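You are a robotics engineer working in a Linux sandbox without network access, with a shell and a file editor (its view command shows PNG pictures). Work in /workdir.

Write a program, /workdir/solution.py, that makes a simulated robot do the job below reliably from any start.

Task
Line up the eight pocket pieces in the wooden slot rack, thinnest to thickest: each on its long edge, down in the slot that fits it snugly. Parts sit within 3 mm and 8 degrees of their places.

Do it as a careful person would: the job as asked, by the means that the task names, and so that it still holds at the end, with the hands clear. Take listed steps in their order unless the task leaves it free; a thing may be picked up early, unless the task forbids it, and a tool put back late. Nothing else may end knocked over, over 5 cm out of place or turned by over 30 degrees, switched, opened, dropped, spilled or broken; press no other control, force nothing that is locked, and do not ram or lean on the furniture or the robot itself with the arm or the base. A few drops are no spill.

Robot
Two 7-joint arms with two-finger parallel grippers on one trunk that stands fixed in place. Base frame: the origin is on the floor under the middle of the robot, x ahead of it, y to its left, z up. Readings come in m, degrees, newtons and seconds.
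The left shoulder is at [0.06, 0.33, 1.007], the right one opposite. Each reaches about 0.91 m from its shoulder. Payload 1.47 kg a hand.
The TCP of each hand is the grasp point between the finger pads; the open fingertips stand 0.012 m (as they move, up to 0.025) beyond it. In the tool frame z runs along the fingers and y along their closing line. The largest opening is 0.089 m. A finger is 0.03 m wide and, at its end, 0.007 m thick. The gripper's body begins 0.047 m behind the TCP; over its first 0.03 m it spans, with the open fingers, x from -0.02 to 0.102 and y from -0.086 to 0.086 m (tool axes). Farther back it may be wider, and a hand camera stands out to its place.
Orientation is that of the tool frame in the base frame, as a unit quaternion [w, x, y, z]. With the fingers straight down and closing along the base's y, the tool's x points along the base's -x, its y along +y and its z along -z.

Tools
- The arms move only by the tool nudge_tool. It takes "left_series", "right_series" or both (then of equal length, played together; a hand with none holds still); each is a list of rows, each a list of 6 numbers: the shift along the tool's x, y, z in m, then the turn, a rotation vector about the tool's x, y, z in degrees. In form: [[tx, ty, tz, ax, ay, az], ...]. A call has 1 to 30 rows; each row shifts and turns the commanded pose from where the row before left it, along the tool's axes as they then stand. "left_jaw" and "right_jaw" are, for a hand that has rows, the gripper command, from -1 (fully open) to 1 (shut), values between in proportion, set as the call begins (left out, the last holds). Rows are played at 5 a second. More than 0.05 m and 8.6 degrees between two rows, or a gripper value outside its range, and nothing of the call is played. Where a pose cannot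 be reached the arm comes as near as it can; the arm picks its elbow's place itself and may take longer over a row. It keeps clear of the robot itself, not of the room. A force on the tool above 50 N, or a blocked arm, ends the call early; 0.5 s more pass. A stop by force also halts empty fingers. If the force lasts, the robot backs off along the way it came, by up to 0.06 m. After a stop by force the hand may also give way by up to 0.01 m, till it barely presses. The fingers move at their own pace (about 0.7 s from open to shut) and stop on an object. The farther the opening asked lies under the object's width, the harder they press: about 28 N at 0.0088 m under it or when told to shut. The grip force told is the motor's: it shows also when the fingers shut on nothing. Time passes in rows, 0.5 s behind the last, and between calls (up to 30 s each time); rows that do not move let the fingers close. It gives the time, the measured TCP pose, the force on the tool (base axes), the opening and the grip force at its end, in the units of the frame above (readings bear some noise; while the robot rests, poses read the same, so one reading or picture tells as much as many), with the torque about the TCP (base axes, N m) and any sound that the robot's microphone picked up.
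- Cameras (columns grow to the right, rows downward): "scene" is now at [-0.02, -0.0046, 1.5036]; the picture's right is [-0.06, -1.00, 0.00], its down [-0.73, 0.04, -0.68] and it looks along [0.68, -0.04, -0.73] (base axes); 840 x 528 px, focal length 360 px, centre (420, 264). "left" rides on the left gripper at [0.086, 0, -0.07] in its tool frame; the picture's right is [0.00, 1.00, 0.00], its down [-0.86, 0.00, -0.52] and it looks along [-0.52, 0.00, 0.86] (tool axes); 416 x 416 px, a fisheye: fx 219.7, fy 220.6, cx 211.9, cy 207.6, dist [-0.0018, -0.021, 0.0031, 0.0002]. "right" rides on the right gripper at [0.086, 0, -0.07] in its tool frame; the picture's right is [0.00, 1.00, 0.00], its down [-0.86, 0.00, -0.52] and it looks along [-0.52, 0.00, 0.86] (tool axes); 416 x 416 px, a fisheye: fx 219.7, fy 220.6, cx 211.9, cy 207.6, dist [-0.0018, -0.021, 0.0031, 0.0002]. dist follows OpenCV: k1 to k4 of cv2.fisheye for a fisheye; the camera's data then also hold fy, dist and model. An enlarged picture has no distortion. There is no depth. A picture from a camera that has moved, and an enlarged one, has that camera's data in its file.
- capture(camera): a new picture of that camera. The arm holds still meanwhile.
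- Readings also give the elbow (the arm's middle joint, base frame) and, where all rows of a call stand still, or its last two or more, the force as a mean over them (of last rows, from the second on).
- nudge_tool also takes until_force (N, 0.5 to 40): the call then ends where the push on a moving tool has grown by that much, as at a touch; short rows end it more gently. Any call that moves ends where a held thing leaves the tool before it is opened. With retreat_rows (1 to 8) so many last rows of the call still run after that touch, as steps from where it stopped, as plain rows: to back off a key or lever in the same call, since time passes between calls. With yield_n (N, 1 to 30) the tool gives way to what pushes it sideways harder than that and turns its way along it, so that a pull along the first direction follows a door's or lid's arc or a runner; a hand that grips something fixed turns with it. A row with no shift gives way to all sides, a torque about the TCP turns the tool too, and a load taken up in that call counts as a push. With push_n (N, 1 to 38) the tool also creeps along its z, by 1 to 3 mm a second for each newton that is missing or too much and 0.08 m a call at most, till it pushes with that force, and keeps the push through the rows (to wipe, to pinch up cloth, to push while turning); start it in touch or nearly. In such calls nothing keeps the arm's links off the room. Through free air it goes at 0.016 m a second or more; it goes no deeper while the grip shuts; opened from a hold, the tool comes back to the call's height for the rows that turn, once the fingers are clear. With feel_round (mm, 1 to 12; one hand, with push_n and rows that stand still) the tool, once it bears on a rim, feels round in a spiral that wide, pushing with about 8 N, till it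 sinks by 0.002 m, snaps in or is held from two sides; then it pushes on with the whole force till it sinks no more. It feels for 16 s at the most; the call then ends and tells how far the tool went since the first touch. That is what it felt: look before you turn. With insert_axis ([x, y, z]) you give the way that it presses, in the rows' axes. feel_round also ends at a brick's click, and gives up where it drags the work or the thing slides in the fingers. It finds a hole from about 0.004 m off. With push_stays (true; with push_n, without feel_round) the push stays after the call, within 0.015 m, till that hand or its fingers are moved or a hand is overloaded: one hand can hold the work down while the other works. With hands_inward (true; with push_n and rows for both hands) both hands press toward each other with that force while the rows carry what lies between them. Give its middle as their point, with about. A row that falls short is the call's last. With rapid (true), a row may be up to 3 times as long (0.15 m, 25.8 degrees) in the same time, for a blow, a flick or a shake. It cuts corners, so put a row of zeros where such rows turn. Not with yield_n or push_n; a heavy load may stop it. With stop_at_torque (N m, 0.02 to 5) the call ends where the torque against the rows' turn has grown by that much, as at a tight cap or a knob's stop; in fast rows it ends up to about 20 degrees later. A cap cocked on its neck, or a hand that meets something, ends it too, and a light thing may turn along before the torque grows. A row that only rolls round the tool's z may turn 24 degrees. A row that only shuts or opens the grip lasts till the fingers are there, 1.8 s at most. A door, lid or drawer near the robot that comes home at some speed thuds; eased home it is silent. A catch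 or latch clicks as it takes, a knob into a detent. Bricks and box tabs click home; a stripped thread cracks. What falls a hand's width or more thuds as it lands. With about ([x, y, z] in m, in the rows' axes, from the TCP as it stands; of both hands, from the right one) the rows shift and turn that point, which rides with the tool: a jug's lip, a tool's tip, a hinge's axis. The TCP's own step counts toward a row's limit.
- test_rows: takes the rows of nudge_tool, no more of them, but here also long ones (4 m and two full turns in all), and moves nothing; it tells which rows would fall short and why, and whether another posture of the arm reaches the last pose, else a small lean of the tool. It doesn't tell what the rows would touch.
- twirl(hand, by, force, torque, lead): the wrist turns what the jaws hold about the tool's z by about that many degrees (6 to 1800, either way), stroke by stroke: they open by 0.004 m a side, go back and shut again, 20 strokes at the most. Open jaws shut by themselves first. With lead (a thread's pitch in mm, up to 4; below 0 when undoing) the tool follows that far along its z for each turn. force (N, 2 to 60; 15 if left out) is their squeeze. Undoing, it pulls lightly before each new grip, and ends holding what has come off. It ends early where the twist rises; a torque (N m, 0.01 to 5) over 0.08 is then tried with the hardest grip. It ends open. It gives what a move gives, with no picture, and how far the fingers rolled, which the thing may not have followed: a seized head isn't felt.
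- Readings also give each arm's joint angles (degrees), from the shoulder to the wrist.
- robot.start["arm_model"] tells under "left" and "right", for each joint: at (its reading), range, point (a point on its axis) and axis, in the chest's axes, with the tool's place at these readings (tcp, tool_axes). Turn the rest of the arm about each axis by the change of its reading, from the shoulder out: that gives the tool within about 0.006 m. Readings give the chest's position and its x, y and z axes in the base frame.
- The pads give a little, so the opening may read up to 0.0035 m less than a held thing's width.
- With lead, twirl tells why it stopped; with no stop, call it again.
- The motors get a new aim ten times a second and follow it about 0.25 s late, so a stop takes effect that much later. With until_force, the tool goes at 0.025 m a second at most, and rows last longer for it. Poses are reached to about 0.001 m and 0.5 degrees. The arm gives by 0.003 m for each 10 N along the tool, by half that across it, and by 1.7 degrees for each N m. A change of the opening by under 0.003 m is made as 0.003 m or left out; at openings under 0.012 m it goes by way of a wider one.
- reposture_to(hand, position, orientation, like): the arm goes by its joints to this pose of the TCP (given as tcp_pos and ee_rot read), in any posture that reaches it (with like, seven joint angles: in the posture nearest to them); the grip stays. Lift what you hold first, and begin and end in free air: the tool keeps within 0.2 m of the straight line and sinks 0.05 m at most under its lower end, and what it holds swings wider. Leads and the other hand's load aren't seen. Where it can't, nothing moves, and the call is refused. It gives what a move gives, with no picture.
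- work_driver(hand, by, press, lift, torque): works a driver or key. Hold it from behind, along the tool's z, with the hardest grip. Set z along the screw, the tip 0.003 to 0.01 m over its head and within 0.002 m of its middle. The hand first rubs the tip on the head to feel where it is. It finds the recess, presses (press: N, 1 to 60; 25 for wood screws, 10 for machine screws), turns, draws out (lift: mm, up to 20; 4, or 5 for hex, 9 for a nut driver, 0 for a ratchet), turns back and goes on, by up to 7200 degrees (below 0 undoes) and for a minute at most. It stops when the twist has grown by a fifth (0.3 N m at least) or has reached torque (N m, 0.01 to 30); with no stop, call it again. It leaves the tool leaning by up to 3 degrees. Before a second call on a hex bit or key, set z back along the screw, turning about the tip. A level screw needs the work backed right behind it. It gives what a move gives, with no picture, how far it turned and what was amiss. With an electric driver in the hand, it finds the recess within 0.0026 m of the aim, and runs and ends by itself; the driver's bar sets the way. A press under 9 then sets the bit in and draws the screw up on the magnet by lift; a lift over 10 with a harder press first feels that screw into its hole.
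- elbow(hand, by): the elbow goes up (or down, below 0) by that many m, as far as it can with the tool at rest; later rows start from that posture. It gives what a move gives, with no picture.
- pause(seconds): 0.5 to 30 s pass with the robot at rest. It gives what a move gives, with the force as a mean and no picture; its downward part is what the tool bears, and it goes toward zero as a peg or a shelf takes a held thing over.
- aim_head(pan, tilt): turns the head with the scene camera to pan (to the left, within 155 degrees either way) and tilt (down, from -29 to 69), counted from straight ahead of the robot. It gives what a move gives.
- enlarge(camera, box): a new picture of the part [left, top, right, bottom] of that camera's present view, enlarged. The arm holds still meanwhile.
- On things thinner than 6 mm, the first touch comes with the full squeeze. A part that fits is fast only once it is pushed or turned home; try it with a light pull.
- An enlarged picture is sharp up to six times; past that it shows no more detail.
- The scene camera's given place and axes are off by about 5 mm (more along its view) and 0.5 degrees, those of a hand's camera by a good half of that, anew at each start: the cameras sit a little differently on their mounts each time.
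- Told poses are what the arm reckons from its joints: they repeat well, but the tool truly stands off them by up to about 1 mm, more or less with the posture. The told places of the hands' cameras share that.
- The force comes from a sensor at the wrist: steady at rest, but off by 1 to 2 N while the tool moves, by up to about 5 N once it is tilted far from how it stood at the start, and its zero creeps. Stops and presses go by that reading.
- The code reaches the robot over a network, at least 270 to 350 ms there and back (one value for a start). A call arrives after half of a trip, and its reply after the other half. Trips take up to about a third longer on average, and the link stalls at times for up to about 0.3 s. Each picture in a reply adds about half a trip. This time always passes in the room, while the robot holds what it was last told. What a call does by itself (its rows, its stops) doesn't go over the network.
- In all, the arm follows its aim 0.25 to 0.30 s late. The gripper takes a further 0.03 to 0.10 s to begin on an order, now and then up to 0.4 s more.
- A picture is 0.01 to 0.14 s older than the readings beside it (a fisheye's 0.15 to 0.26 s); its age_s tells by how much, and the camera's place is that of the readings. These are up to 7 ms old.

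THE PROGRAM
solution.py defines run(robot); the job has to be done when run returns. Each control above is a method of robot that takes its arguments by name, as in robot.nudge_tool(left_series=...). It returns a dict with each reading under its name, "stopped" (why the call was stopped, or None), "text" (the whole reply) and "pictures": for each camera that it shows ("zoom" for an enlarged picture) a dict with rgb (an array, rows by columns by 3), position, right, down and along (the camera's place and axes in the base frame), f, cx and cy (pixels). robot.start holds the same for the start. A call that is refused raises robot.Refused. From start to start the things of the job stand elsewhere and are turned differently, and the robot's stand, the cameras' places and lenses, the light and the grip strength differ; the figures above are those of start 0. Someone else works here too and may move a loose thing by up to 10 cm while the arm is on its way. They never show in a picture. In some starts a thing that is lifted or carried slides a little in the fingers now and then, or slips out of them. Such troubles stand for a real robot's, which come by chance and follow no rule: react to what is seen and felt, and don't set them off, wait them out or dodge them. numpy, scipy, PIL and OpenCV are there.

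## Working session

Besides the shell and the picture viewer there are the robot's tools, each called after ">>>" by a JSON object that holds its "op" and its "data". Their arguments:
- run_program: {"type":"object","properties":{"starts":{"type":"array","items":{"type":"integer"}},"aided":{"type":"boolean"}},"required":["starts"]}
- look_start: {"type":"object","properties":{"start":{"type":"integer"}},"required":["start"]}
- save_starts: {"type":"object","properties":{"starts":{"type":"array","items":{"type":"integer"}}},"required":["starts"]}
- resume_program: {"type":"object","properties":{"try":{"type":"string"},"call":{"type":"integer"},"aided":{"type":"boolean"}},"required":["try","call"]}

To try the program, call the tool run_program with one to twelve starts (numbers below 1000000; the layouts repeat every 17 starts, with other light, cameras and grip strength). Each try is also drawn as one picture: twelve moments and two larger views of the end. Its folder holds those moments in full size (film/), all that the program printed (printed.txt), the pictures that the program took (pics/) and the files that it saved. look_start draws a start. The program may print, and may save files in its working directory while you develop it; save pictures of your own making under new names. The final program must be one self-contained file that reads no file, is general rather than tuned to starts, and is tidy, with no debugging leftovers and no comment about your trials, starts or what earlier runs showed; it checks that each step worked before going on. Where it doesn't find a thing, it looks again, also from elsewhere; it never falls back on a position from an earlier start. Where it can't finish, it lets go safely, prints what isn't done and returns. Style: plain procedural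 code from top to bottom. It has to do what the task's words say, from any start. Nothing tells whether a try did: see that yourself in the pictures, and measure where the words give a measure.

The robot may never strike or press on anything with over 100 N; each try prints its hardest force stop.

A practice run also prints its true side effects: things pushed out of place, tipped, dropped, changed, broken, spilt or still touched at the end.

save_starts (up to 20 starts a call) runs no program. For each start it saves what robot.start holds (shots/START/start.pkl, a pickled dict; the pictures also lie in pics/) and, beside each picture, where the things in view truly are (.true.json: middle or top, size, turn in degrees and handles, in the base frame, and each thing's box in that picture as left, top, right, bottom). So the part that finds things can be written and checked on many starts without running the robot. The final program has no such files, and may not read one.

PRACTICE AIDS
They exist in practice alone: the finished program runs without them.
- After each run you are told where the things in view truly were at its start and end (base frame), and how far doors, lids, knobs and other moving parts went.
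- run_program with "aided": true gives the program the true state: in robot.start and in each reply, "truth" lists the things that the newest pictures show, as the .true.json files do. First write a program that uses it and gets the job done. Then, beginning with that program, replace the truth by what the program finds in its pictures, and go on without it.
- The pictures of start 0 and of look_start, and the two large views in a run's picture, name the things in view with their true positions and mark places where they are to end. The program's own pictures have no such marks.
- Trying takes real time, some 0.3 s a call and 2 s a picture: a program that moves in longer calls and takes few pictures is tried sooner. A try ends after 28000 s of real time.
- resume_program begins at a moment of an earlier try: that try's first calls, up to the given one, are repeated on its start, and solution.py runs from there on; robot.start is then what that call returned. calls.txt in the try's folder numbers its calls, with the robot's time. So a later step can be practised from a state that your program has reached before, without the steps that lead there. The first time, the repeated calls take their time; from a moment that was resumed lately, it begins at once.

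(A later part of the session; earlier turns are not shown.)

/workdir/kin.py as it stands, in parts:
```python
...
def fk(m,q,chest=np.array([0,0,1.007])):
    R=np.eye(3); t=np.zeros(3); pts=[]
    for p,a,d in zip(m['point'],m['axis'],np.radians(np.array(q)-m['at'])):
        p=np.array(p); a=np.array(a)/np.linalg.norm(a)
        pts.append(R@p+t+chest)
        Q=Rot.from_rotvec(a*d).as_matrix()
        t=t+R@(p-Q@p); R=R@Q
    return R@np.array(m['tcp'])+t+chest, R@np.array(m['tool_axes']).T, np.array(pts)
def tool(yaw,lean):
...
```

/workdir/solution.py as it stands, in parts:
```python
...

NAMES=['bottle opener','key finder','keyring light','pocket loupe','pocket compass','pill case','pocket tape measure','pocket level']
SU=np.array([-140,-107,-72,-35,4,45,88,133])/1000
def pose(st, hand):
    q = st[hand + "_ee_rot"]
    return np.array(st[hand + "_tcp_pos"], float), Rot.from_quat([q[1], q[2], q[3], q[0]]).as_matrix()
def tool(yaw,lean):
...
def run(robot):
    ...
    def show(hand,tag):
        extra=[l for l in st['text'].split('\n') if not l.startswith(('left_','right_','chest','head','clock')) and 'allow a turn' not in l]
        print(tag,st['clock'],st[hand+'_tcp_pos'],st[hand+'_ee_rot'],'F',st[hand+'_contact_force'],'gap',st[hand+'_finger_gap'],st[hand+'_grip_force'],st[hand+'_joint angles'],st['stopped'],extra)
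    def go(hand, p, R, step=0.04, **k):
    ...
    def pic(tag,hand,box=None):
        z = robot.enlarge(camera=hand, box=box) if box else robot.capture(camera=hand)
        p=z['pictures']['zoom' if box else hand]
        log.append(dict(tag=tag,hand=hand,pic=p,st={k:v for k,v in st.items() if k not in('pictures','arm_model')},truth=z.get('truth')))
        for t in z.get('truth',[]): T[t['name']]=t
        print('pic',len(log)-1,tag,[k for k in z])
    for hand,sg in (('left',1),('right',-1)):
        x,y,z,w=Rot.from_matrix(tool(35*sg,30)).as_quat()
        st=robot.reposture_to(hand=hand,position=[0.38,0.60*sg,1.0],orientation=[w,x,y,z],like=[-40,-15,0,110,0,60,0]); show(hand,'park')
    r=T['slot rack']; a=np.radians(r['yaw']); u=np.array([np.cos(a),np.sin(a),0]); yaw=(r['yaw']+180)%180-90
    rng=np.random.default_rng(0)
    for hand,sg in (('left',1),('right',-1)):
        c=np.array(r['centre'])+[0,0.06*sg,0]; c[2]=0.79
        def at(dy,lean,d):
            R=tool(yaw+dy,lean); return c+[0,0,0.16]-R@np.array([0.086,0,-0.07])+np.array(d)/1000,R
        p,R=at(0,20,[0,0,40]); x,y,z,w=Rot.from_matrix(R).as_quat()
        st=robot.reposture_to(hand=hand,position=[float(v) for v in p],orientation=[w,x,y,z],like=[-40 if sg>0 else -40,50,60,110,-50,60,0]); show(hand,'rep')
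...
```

```bash
cd /workdir; df -h . | tail -1; mkdir -p dev; cat > dev/base.py <<'E'
"""Line up the eight pocket pieces in the slot rack, each down in the slot that fits it."""
import cv2
import numpy as np
from scipy.ndimage import gaussian_filter1d
from scipy.optimize import least_squares
from scipy.spatial.transform import Rotation

NAMES = ["bottle opener", "key finder", "keyring light", "pocket loupe", "pocket compass",
         "pill case", "pocket tape measure", "pocket level"]
THICK = np.array([8, 10, 12, 14, 16, 18, 20, 22]) / 1000
HEIGHT = np.array([26, 30, 27, 30, 33, 29, 34, 27]) / 1000
LENGTH = 0.058
SLOT_AT = np.array([-140, -107, -72, -35, 4, 45, 88, 133]) / 1000
SLOT_PLAY, SLOT_LENGTH, SLOT_DEPTH = 0.0013, 0.0604, 0.012
TABLE_Z, BOARD_Z, RACK_Z = 0.760, 0.768, 0.790
SIDE = {"left": 1, "right": -1}
OPENING, TIP, FINGER_HALF = 0.0888, 0.024, 0.015
CAMERA_AT = np.array([0.086, 0, -0.070])
CAMERA_AXES = Rotation.from_matrix([[0, -0.8557, -0.5175], [1, 0, 0], [0, -0.5175, 0.8557]]).as_matrix()
UP = np.array([0.0, 0.0, 1.0])

def turn(vector):
    return Rotation.from_rotvec(vector).as_matrix()

def level_axes(heading):
    return turn(UP * np.radians(heading))

def tool_axes(axes, lean):
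    return axes @ turn([0, -np.radians(lean), 0]) @ np.diag([1.0, -1.0, -1.0])

def tool_pose(job, hand):
    w, x, y, z = job["now"][hand + "_ee_rot"]
    return np.array(job["now"][hand + "_tcp_pos"], float), Rotation.from_quat([x, y, z, w]).as_matrix()

def rows_through(start, poses, step):
    rows = []
    place, axes = start
    for goal, goal_axes in poses:
        spin = Rotation.from_matrix(axes.T @ goal_axes).as_rotvec()
        count = int(max(1, np.ceil(np.linalg.norm(goal - place) / step), np.ceil(np.degrees(np.linalg.norm(spin)) / 8)))
        for _ in range(count):
            rows.append([float(v) for v in np.r_[axes.T @ (goal - place), np.degrees(spin)] / count])
            axes = axes @ turn(spin / count)
        place = goal
    return rows

def move(job, hand, poses, step=0.04, gap=None, **options):
    rows = rows_through(tool_pose(job, hand), poses, step)
    if gap is not None:
        options[hand + "_jaw"] = float(np.clip(1 - 2 * gap / OPENING, -1, 1))
    for first in range(0, len(rows), 30):
        job["now"] = job["robot"].nudge_tool(**{hand + "_series": rows[first:first + 30]}, **options)
        if job["now"]["stopped"]:
            return False
    return True

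def grip(job, hand, gap):
    jaw = float(np.clip(1 - 2 * gap / OPENING, -1, 1))
    job["now"] = job["robot"].nudge_tool(**{hand + "_series": [[0] * 6], hand + "_jaw": jaw})
    return job["now"][hand + "_finger_gap"]

def reposture(job, hand, place, axes):
    x, y, z, w = (float(v) for v in Rotation.from_matrix(axes).as_quat())
    job["now"] = job["robot"].reposture_to(hand=hand, position=[float(v) for v in place], orientation=[w, x, y, z],
                                           like=[-30, 20, 30, 110, -20, 50, 10])

def park_pose(hand):
    return np.array([0.40, 0.60 * SIDE[hand], 1.02]), tool_axes(level_axes(35 * SIDE[hand]), 0)

def stretch(hand, place, axes):
    wrist = place - 0.247 * axes[:, 2] - [0.06, 0.33 * SIDE[hand], 1.007]
    along = wrist @ axes[:, 2]
    return np.hypot(along, np.linalg.norm(wrist - along * axes[:, 2]) - 0.076)

def project(view, points):
    x, y, z = np.moveaxis((points - view["place"]) @ view["axes"], -1, 0)
    if "dist" in view:
        radius = np.hypot(x, y) + 1e-9
        angle = np.arctan2(radius, z)
        scale = angle * np.polyval([*view["dist"][::-1], 1], angle ** 2) / radius
    else:
        scale = 1 / np.maximum(z, 1e-3)
    return np.stack([view["cx"] + view["f"] * scale * x, view["cy"] + view.get("fy", view["f"]) * scale * y], -1)

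def as_view(picture, offset=(np.zeros(3), np.eye(3))):
    axes = np.stack([picture["right"], picture["down"], picture["along"]], 1)
    view = {key: picture[key] for key in ("f", "fy", "cx", "cy", "dist") if key in picture}
    view.update(rgb=picture["rgb"].astype(np.float32), place=picture["position"] + axes @ offset[0], axes=axes @ offset[1])
    view["tool_axes"] = axes @ CAMERA_AXES.T
    view["tcp"] = picture["position"] - view["tool_axes"] @ CAMERA_AT
    return view

def sample(view, points):
    pixels = (project(view, points) - 0.5).astype(np.float32)
    flat = pixels.reshape(len(pixels), -1, 2)
    colours = cv2.remap(view["rgb"], flat[..., 0], flat[..., 1], cv2.INTER_LINEAR)
    inside = ((pixels >= 0) & (pixels <= np.array(view["rgb"].shape[1::-1]) - 1)).all(-1)
    return colours.reshape(*pixels.shape[:-1], 3), inside

def hand_look(job, hand, points=None):
    if points is None:
        return as_view(job["robot"].capture(camera=hand)["pictures"][hand], job["offset"][hand])
    place, axes = tool_pose(job, hand)
    lens = dict(job["lens"][hand], place=place + axes @ CAMERA_AT, axes=axes @ CAMERA_AXES)
    pixels = project(lens, points)
    middle, half = (pixels.min(0) + pixels.max(0)) / 2, np.clip(np.ptp(pixels, axis=0).max() / 2, 35, 130)
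    middle = np.clip(middle, half, 416 - half)
    box = [int(v) for v in np.r_[middle - half, middle + half]]
    return as_view(job["robot"].enlarge(camera=hand, box=box)["pictures"]["zoom"], job["offset"][hand])

def find_edges(view, points, normals, tangents, reach):
    steps = np.linspace(-reach, reach, 2 * int(reach / 0.0001) + 1)
    spread = np.linspace(-0.0015, 0.0015, 7)
    colours, inside = sample(view, points[:, None, None] + steps[:, None, None] * normals[:, None, None]
                             + spread[:, None] * tangents[:, None, None])
    slope = gaussian_filter1d(colours[..., :2].mean((2, 3)), 2.5, axis=1, order=1)
    row, peak = np.arange(len(points)), slope[:, 1:-1].argmax(1) + 1
    before, top, after = slope[row, peak - 1], slope[row, peak], slope[row, peak + 1]
    shift = steps[peak] + 0.0001 * np.clip(0.5 * (before - after) / (before - 2 * top + after - 1e-9), -1, 1)
    return points + shift[:, None] * normals, inside.all((1, 2)), top

def miss(eye, rays, points, tangents):
    across = np.cross(rays, tangents)
    return 1000 * ((points - eye) * across).sum(1) / np.linalg.norm(across, axis=1)

def calibrate(job, hand):
    half = job["now"][hand + "_finger_gap"] / 2 + 0.00723
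    points, normals = [], []
    for side in (-1, 1):
        points += [[FINGER_HALF, side * half, z] for z in (-0.002, 0.001, 0.004)]
        normals += [[0, side, 0]] * 3
        points += [[FINGER_HALF, side * (half - 0.0027), 0.0103]] * 2
        normals += [[0, 0, 1]] * 2
    points, normals = np.array(points), np.array(normals, float)
    tangents = np.cross([1, 0, 0], normals)
    place, axes = tool_pose(job, hand)
    view = hand_look(job, hand, place + np.array([[0.015, y, 0.005] for y in (-0.062, 0.062)]) @ axes.T)
    x = np.zeros(6)
    for reach in (0.006, 0.006, 0.003, 0.0015):
        view.update(place=CAMERA_AT + CAMERA_AXES @ x[:3] / 1000, axes=CAMERA_AXES @ turn(np.radians(x[3:])))
        found, inside, strength = find_edges(view, points, normals, tangents, reach)
        rays = (found - view["place"]) @ view["axes"]
        def misfit(x):
            eye, eye_axes = CAMERA_AT + CAMERA_AXES @ x[:3] / 1000, CAMERA_AXES @ turn(np.radians(x[3:]))
            return np.r_[miss(eye, rays @ eye_axes.T, points, tangents), x * [0.02, 0.02, 0.02, 0.3, 0.3, 0.15]]
        x = least_squares(misfit, x, loss="soft_l1", f_scale=0.3).x
    job["offset"][hand] = (x[:3] / 1000, turn(np.radians(x[3:])))
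    return x, np.abs(misfit(x)[:len(points)]).max()

def slot_edges(slots):
    points, normals, owners = [], [], []
    for slot in slots:
        half = (THICK[slot] + SLOT_PLAY) / 2
        for side in (-1, 1):
            points += [[SLOT_AT[slot] + side * half, y, 0] for y in np.linspace(-0.027, 0.027, 13)]
            points += [[SLOT_AT[slot] + k * half, side * SLOT_LENGTH / 2, 0] for k in (-0.5, 0, 0.5)]
            normals += [[side, 0, 0]] * 13 + [[0, side, 0]] * 3
        owners += [slot] * 32
    return np.array(points), np.array(normals, float), np.array(owners)

def behind(view, points, boxes):
    hidden = np.zeros(len(points), bool)
    for centre, axes, half in boxes:
        eye, rays = (view["place"] - centre) @ axes, (points - view["place"]) @ axes + 1e-12
        ends = np.stack([(-half - eye) / rays, (half - eye) / rays])
        enter, leave = ends.min(0).max(1), ends.max(0).min(1)
        hidden |= (enter < leave) & (enter < 1) & (leave > 0)
    return hidden

def fit_rack(view, rack, slots, boxes=(), reaches=(0.006, 0.003, 0.0015, 0.001), firm=0.02):
    points, normals, owners = slot_edges(slots)
    tangents = np.cross(UP, normals)
    origin, axes = rack
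    keep = ~behind(view, origin + points @ axes.T, boxes)
    points, normals, tangents, owners = points[keep], normals[keep], tangents[keep], owners[keep]
    pivot = points.mean(0)
    x = np.zeros(6)
    def posed(x):
        new_axes = axes @ turn(np.radians(x[3:]))
        return origin + axes @ (pivot + x[:3] / 1000) - new_axes @ pivot, new_axes
    for reach in reaches:
        at, frame = posed(x)
        found, inside, strength = find_edges(view, at + points @ frame.T, normals @ frame.T, tangents @ frame.T, reach)
        clear = inside & (strength > 0.8)
        def misses(x):
            at, frame = posed(x)
            return miss(view["place"], found - view["place"], at + points @ frame.T, tangents @ frame.T)
        x = least_squares(lambda x: np.r_[misses(x)[clear], x * [0.01, 0.01, firm, 10 * firm, 10 * firm, 0.01]], x,
                          loss="cauchy", f_scale=100 * reach).x
    good = clear & (np.abs(misses(x)) < 0.3)
    return posed(x), (int(good.sum()), int(inside.sum())), x

def slot_pose(rack, slot):
    origin, axes = rack
    along = axes[:, 1] * np.sign(axes[0, 1])
    return origin + axes[:, 0] * SLOT_AT[slot], np.stack([along, np.cross(axes[:, 2], along), axes[:, 2]], 1)

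def hold_pose(foot, axes, lean):
    tool = tool_axes(axes, lean)
    rise = SLOT_DEPTH + 0.002 + FINGER_HALF * np.sin(np.radians(lean))
    return foot + rise * axes[:, 2] - TIP * tool[:, 2], tool
E
cat > dev/aided.py <<'E'

def truth(job):
    for t in job["now"].get("truth", []): job["T"][t["name"]] = t
    return job["T"]
def true_rack(job):
    t = truth(job)["slot rack"]; R = level_axes(t["yaw"])
    return np.array(t["centre"]) + [0, 0, 0.015] + R[:, 1] * 0.0075, R
def refresh(job):
    job["robot"].capture(camera="scene"); job["now"] = job["robot"].pause(seconds=0.5); truth(job)
def run(robot):
    job = dict(robot=robot, now=robot.start, T={}, offset={h: (np.zeros(3), np.eye(3)) for h in SIDE},
               lens={h: as_view(robot.start["pictures"][h]) for h in SIDE})
    truth(job)
    for hand in SIDE: reposture(job, hand, *park_pose(hand))
    robot.aim_head(pan=0, tilt=48)
    sc = as_view(robot.capture(camera="scene")["pictures"]["scene"])
    for y0, y1 in ((-0.05, 0.6), (-0.6, 0.05)):
        px = project(sc, np.array([[x, y, 0.77] for x in (0.45, 0.85) for y in (y0, y1)]))
        robot.enlarge(camera="scene", box=[int(v) for v in np.r_[px.min(0), px.max(0)]]); job["now"] = robot.pause(seconds=0.5); truth(job)
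    rack = true_rack(job); filled = []
    for hand, sg in SIDE.items():
        s, A = slot_pose(rack, 3 if True else 0)
        R = tool_axes(A, 20); reposture(job, hand, rack[0] + [-0.07, 0.08 * sg, 0.13], R)
        note("calib", hand, calibrate(job, hand))
        rack = true_rack(job)
        rack, q, x = fit_rack(hand_look(job, hand), rack, [k for k in range(8) if k not in filled]); note("rack wide", q, x)
        mine = [i for i in range(8) if (job["T"][NAMES[i]]["centre"][1] > rack[0][1] + 0.2 * sg) == (sg > 0) and i not in filled]
        mine.sort(key=lambda i: sg * slot_pose(rack, i)[0][1])
        for i in mine:
            s, A = slot_pose(rack, i)
            leans = [L for L in (0, 10, 20, 30, 40) if stretch(hand, *hold_pose(s + [0, 0, 0.04], A, L)) < (0.60 if L < 40 else 0.64)]
            if not leans: note("unreachable", i); continue
            for k in range(2):
                t = truth(job)[NAMES[i]]; B = level_axes((t["yaw"] + 180) % 180 - 90); foot = np.array([*t["centre"][:2], t["foot_top_z"][0]])
                lean = [L for L in leans if stretch(hand, *hold_pose(foot, B, L)) < 0.60 or L == leans[-1]][0]
                p, R = hold_pose(foot, B, lean); here = tool_pose(job, hand)
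                move(job, hand, [(np.r_[here[0][:2], max(here[0][2], p[2] + 0.06)], here[1]), (p + [0, 0, 0.06], R)], gap=0.06)
                if k == 0: hand_look(job, hand, foot + np.array([[a, b, 0.015] for a in (-0.05, 0.05) for b in (-0.05, 0.05)])); job["now"] = robot.pause(seconds=0.5)
            note("piece", i, "lean", lean, t)
            move(job, hand, [(p + [0, 0, 0.02], R), (p, R)], step=0.015, gap=THICK[i] + 0.024)
            g = grip(job, hand, 0)
            near = np.array([[a, b, 0.02] for a in (-0.045, 0.045) for b in (-0.03, 0.03)])
            hand_look(job, hand, foot + near)
            hp, hR = hold_pose(s + [0, 0, 0.036] - A[:, 0] * 0.03, A, lean)
            move(job, hand, [(np.r_[p[:2], hp[2]], R), (hp, hR)], step=0.03)
            done = False
            for attempt in range(3):
                if job["now"][hand + "_finger_gap"] < THICK[i] - 0.003: note("DROPPED", i); break
                view = hand_look(job, hand, s + np.array([[a, b, 0.0] for a in (-0.08, 0.045) for b in (-0.05, 0.05)]) @ A.T)
                job["now"] = robot.pause(seconds=0.5)
                here, hereR = view["tcp"], view["tool_axes"]
                boxes = [(here + hereR @ [0, 0, -0.03], hereR, np.array([0.02, THICK[i] / 2 + 0.014, 0.057])),
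                         (s + [0, 0, 0.036 + HEIGHT[i] / 2] - A[:, 0] * 0.03, A, np.array([0.034, THICK[i] / 2 + 0.003, HEIGHT[i] / 2 + 0.003]))]
                boxes += [(slot_pose(rack, k)[0], A, np.array([0.031, THICK[k] / 2 + 0.002, HEIGHT[k] - 0.010])) for k in filled]
                tr = true_rack(job)
                if np.linalg.norm(tr[0] - rack[0]) > 0.008:
                    note("RACK MOVED"); rack = tr; s, A = slot_pose(rack, i)
                    hp, hR = hold_pose(s + [0, 0, 0.036] - A[:, 0] * 0.03, A, lean); move(job, hand, [(hp, hR)]); continue
                rack, q, x = fit_rack(view, rack, [k for k in range(8) if k not in filled], boxes, firm=0.2); note("rack", q, x)
                s, A = slot_pose(rack, i)
                mp, mR = hold_pose(s + A[:, 2] * 0.004, A, lean)
                move(job, hand, [(mp + A[:, 2] * 0.02, mR), (mp, mR)], step=0.015)
                for k in range(3):
                    here, hereR = tool_pose(job, hand)
                    e = A.T @ (here + TIP * hereR[:, 2] - mp - TIP * mR[:, 2]) * 1000; er = np.degrees(A.T @ Rotation.from_matrix(hereR @ mR.T).as_rotvec()); note("mouth", e, er)
                    if abs(e[1]) + 0.5 * abs(er[2]) < 0.35 or k == 2: break
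                    mp = mp - A[:, 2] * 0.001; move(job, hand, [(mp, mR)])
                bp, _ = hold_pose(s - A[:, 2] * SLOT_DEPTH, A, lean)
                free = move(job, hand, [(bp - A[:, 2] * 0.004, mR)], step=0.003, until_force=6)
                here, hereR = tool_pose(job, hand); e = A.T @ (here - bp) * 1000
                note("INSERT", i, "free" if free else "stop", e, job["now"][hand + "_contact_force"], job["now"][hand + "_finger_gap"])
                if e[2] < 5:
                    grip(job, hand, THICK[i] + 0.012); done = True
                    move(job, hand, [(here + [0, 0, 0.06], hereR)], step=0.02)
                    hand_look(job, hand, s + np.array([[a, b, 0.0] for a in (-0.05, 0.05) for b in (-0.05, 0.05)]) @ A.T)
                    filled.append(i); break
                move(job, hand, [(here + [0, 0, 0.02], hereR), (hp, hR)], step=0.02)
            if not done:
                note("FAILED", i); hand_look(job, hand); grip(job, hand, 0.06); refresh(job)
        here, hereR = tool_pose(job, hand); move(job, hand, [(here + [0, 0, 0.1], hereR), park_pose(hand)], gap=OPENING)
    px = project(sc, rack[0] + np.array([[x, y, 0.0] for x in (-0.12, 0.12) for y in (-0.22, 0.22)]))
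    robot.enlarge(camera="scene", box=[int(v) for v in np.r_[px.min(0), px.max(0)]]); robot.pause(seconds=0.5)
    print("filled", sorted(filled))
E
cat > dev/tail.py <<'E'

import pickle as _pk
np.set_printoptions(precision=2, suppress=True, linewidth=250)
_LOG, _TXT = [], open("notes.txt", "w")
def note(*a):
    print(f"[{len(_LOG)}]", *a, file=_TXT, flush=True)
class _Proxy:
    def __init__(s, r): s.r, s.start, s.Refused = r, r.start, r.Refused
    def __getattr__(s, n):
        f = getattr(s.r, n)
        def call(**k):
            out = f(**k)
            _LOG.append(dict(call=n, args=k, out={a: b for a, b in out.items() if a not in ("pictures", "arm_model")}, pics=list(out.get("pictures", {}))))
            extra = [l for l in out["text"].split("\n") if not l.startswith(("left_", "right_", "chest", "head", "clock", "taken", "stopped in row")) and "allow a turn" not in l and "f, cx" not in l]
            if extra and n != "test_rows": note("   TEXT", n, extra)
            return out
        return call
_run = run
def run(robot):
    try: _run(_Proxy(robot))
    finally: _pk.dump(_LOG, open("log.pkl", "wb"))
E
cat dev/base.py dev/aided.py dev/tail.py > solution.py
```

```text
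/dev/vda        252G  1.5G   80G   2% /
```

>>> {"op": "run_program", "data": {"starts": [12,1], "aided": true}}

```text
start 12: the program ran to its end; ended at 226 s after 146 calls; force stops 0; side effects: none; picture: runs/006_start12/film.png
truly, at the start (base frame, m): slot rack middle [0.609, 0.01, 0.775], turned -86.0 degrees; bottle opener middle [0.548, -0.333, 0.781], turned -82.0 degrees; key finder middle [0.643, 0.377, 0.783], turned -99.0 degrees; keyring light middle [0.637, -0.242, 0.781], turned 82.0 degrees; pocket loupe middle [0.549, 0.292, 0.783], turned -83.0 degrees; pocket compass middle [0.553, 0.382, 0.784], turned 91.0 degrees; pill case middle [0.638, -0.332, 0.782], turned -99.0 degrees; pocket tape measure middle [0.547, -0.243, 0.785], turned -87.0 degrees; pocket level middle [0.639, 0.287, 0.781], turned -97.0 degrees; line-up parts board middle [0.593, -0.287, 0.764], turned -90.0 degrees; line-up parts board middle [0.596, 0.335, 0.764], turned -93.0 degrees
truly, at the end (base frame, m): slot rack middle [0.609, 0.01, 0.775], turned -86.0 degrees; bottle opener middle [0.607, 0.151, 0.791], turned -86.0 degrees; key finder middle [0.61, 0.117, 0.793], turned -86.0 degrees; keyring light middle [0.612, 0.083, 0.791], turned 94.0 degrees; pocket loupe middle [0.615, 0.045, 0.793], turned -86.0 degrees; pocket compass middle [0.618, 0.007, 0.794], turned 94.0 degrees; pill case middle [0.62, -0.034, 0.792], turned -86.0 degrees; pocket tape measure middle [0.624, -0.077, 0.795], turned -86.0 degrees; pocket level middle [0.626, -0.122, 0.791], turned -86.0 degrees; line-up parts board middle [0.596, 0.335, 0.764], turned -93.0 degrees; line-up parts board middle [0.593, -0.287, 0.764], turned -90.0 degrees
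truly, parts that move: tare key slides from 0 (shut) to 2 (open) mm: -0 at the start, -0 to -0 on the way, -0 at the end; scale power key slides from 0 (shut) to 2 (open) mm: -0 at the start, -0 to -0 on the way, -0 at the end; lifting lever turns from 0 (shut) to 38 (open) degrees: -0 at the start, -0 to -0 on the way, -0 at the end; carabiner gate turns from 0 (shut) to 32 (open) degrees: -0 at the start, -0 to -0 on the way, -0 at the end; orange pen thumb slider slides from 0 (shut) to 8 (open) mm: 0 at the start, 0 to 0 on the way, 0 at the end
filled [0, 1, 2, 3, 4, 5, 6, 7]

start 1: the program ran to its end; ended at 236 s after 146 calls; force stops 0; side effects: none; picture: runs/006_start1/film.png
truly, at the start (base frame, m): slot rack middle [0.542, -0.04, 0.778], turned 77.0 degrees; bottle opener middle [0.498, -0.355, 0.781], turned -81.0 degrees; key finder middle [0.603, 0.317, 0.783], turned -107.0 degrees; keyring light middle [0.585, -0.262, 0.781], turned 83.0 degrees; pocket loupe middle [0.497, 0.246, 0.783], turned -91.0 degrees; pocket compass middle [0.515, 0.334, 0.784], turned 83.0 degrees; pill case middle [0.588, -0.352, 0.782], turned -98.0 degrees; pocket tape measure middle [0.495, -0.265, 0.785], turned -86.0 degrees; pocket level middle [0.586, 0.229, 0.781], turned -105.0 degrees; line-up parts board middle [0.541, -0.308, 0.764], turned -89.0 degrees; line-up parts board middle [0.55, 0.281, 0.764], turned -101.0 degrees; steel carabiner middle [0.719, -0.379, 0.767], turned -82.0 degrees; capsule cap middle [0.72, -0.447, 0.802], turned -90.0 degrees; pill capsule middle [0.72, -0.447, 0.782], turned -90.0 degrees; orange slider pen middle [0.763, -0.402, 0.769], turned -86.0 degrees
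truly, at the end (base frame, m): slot rack middle [0.542, -0.04, 0.778], turned 77.0 degrees; bottle opener middle [0.503, -0.174, 0.796], turned -104.0 degrees; key finder middle [0.511, -0.142, 0.798], turned -104.0 degrees; keyring light middle [0.519, -0.108, 0.796], turned 77.0 degrees; pocket loupe middle [0.526, -0.071, 0.796], turned -103.0 degrees; pocket compass middle [0.535, -0.034, 0.797], turned 76.0 degrees; pill case middle [0.546, 0.006, 0.795], turned -103.0 degrees; pocket tape measure middle [0.556, 0.048, 0.796], turned -104.0 degrees; pocket level middle [0.565, 0.092, 0.792], turned -103.0 degrees; line-up parts board middle [0.541, -0.308, 0.764], turned -89.0 degrees; capsule cap middle [0.72, -0.447, 0.802], turned -90.0 degrees; yellow fob light middle [0.717, -0.489, 0.768], turned -29.0 degrees; fob light button middle [0.726, -0.494, 0.773], slid to -0.0 (shut 0.0, open 0.002); pill capsule middle [0.72, -0.447, 0.782], turned -90.0 degrees; digital caliper middle [0.732, 0.641, 0.763], turned -88.0 degrees; line-up parts board middle [0.55, 0.281, 0.764], turned -101.0 degrees
truly, parts that move: caliper slider slides from 0 (shut) to 150 (open) mm: -0 at the start, -0 to -0 on the way, -0 at the end; fob light button slides from 0 (shut) to 2 (open) mm: -0 at the start, -0 to -0 on the way, -0 at the end; tare key slides from 0 (shut) to 2 (open) mm: -0 at the start, -0 to -0 on the way, -0 at the end; scale power key slides from 0 (shut) to 2 (open) mm: -0 at the start, -0 to -0 on the way, -0 at the end; lifting lever turns from 0 (shut) to 38 (open) degrees: -0 at the start, -0 to -0 on the way, -0 at the end; carabiner gate turns from 0 (shut) to 32 (open) degrees: -0 at the start, -0 to -0 on the way, -0 at the end; orange pen thumb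 slider slides from 0 (shut) to 8 (open) mm: 0 at the start, 0 to 0 on the way, 0 at the end
filled [0, 1, 2, 3, 4, 5, 6, 7]
```

```bash
cd /workdir; grep -v "piece" runs/006_start1/notes.txt | cut -c1-170; grep -h "calib\|INSERT\|TEXT" runs/006_start12/notes.txt | cut -c1-170
```

```text
[10] calib left (array([-1.7 , -2.38,  5.02,  0.06, -0.02,  0.01]), np.float64(0.027558888844664783))
[11] rack wide (192, 256) [ 1.    0.72 -1.57  0.65  0.9  -0.49]
[21] rack (86, 87) [-0.31  0.14  1.09 -0.91 -0.01 -0.  ]
[22] mouth [-0.08 -0.25  0.4 ] [-0.15  0.26  0.16]
[23] INSERT 1 stop [ 0.99 -0.83  0.88] [0.4, 0.5, 1.3] 0.0099
[36] rack (85, 85) [-0.01  0.04  0.12  0.    0.02  0.  ]
[37] mouth [ 0.48 -0.11  0.68] [-0.18 -0.32 -0.07]
[38] INSERT 3 stop [-0.67 -0.61  0.18] [0.0, -1.3, 0.3] 0.014
[51] rack (53, 53) [ 0.1   0.26 -0.29 -0.01  0.01 -0.08]
[52] mouth [-0.52  0.25 -0.1 ] [ 0.16 -0.16  0.  ]
[53] INSERT 4 stop [ 1.1   0.43 13.1 ] [0.1, 0.5, 0.2] 0.0161
[56] rack (53, 53) [ 0.12 -0.07 -0.06 -0.01  0.01  0.02]
[57] mouth [-0.12 -0.3  -0.24] [0.01 0.18 0.11]
[58] mouth [ 0.05 -0.14 -0.04] [0.01 0.18 0.11]
[59] INSERT 4 stop [ 0.17 -0.83  1.45] [0.4, -1.4, 1.0] 0.0161
[72] rack (42, 42) [-0.27  0.26  0.28  0.   -0.01  0.12]
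[73] mouth [-0.41 -0.53  0.53] [ 0.03 -0.05  0.1 ]
[74] mouth [0.58 0.04 0.34] [ 0.03 -0.05 -0.36]
[75] INSERT 7 stop [ 0.12 -0.34  0.43] [0.3, -0.7, 0.8] 0.0221
[81] calib right (array([ 1.49, -1.79,  2.16,  0.02,  0.01, -0.19]), np.float64(0.007102488768984812))
[82] rack wide (87, 128) [ 1.25 -1.74 -0.28 -0.36  0.48 -0.64]
[92] rack (52, 52) [-0.99  2.01 -1.75  0.03  0.01 -0.13]
[93] mouth [ 0.8  -0.12  0.34] [-0.38 -0.12  0.21]
[94] INSERT 6 stop [-0.51 -0.12  0.64] [-0.5, -0.1, 0.7] 0.02
[107] rack (21, 21) [-0.43 -0.57  2.6   0.   -0.   -0.06]
[108] mouth [-0.26  0.66  0.68] [0.06 0.04 0.16]
[109] mouth [ 0.75 -0.15 -0.64] [-0.06  0.03 -0.31]
[110] INSERT 5 stop [ 0.27 -0.01  0.07] [-0.5, 0.6, 0.3] 0.0179
[123] rack (16, 21) [ 0.91 -0.99  0.06  0.   -0.    0.17]
[124] mouth [0.2  0.18 0.72] [-0.36 -0.35 -0.12]
[125] INSERT 2 stop [-1.   -0.27 -0.28] [-0.7, 0.2, 0.8] 0.012
[138] rack (16, 21) [-0.81 -0.61  0.29  0.   -0.   -0.06]
[139] mouth [-0.15  0.01  0.14] [-0.17  0.01  0.17]
[140] INSERT 0 stop [-0.06 -0.05  0.23] [-0.2, 0.4, 0.8] 0.008
[10] calib left (array([-0.91, -1.69,  5.08,  0.04, -0.02, -0.16]), np.float64(0.01865187498968178))
[23] INSERT 7 stop [ 0.57 -0.17  1.16] [-0.2, 0.3, 0.7] 0.022
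[38] INSERT 4 stop [ 0.5  -0.27  1.02] [-0.3, -0.4, 0.5] 0.016
[55] INSERT 3 stop [ 0.55 -0.04  0.8 ] [-0.1, 0.5, 0.1] 0.014
[72] INSERT 1 stop [ 0.54  0.17 -0.62] [0.1, 0.3, 0.6] 0.0099
[78] calib right (array([-1.16, -0.14, -5.56, -0.01, -0.02, -0.24]), np.float64(0.0056186279885412655))
[93] INSERT 0 stop [0.3  0.72 1.22] [0.6, -0.1, 1.1] 0.008
[108] INSERT 2 free [ 0.74  0.31 -1.13] [-0.4, -0.7, 4.2] 0.012
[123] INSERT 5 stop [0.72 0.68 1.01] [0.5, -0.1, 0.8] 0.0181
[140] INSERT 6 free [ 0.74 -0.07 -1.55] [-0.7, 0.1, 2.9] 0.02
```

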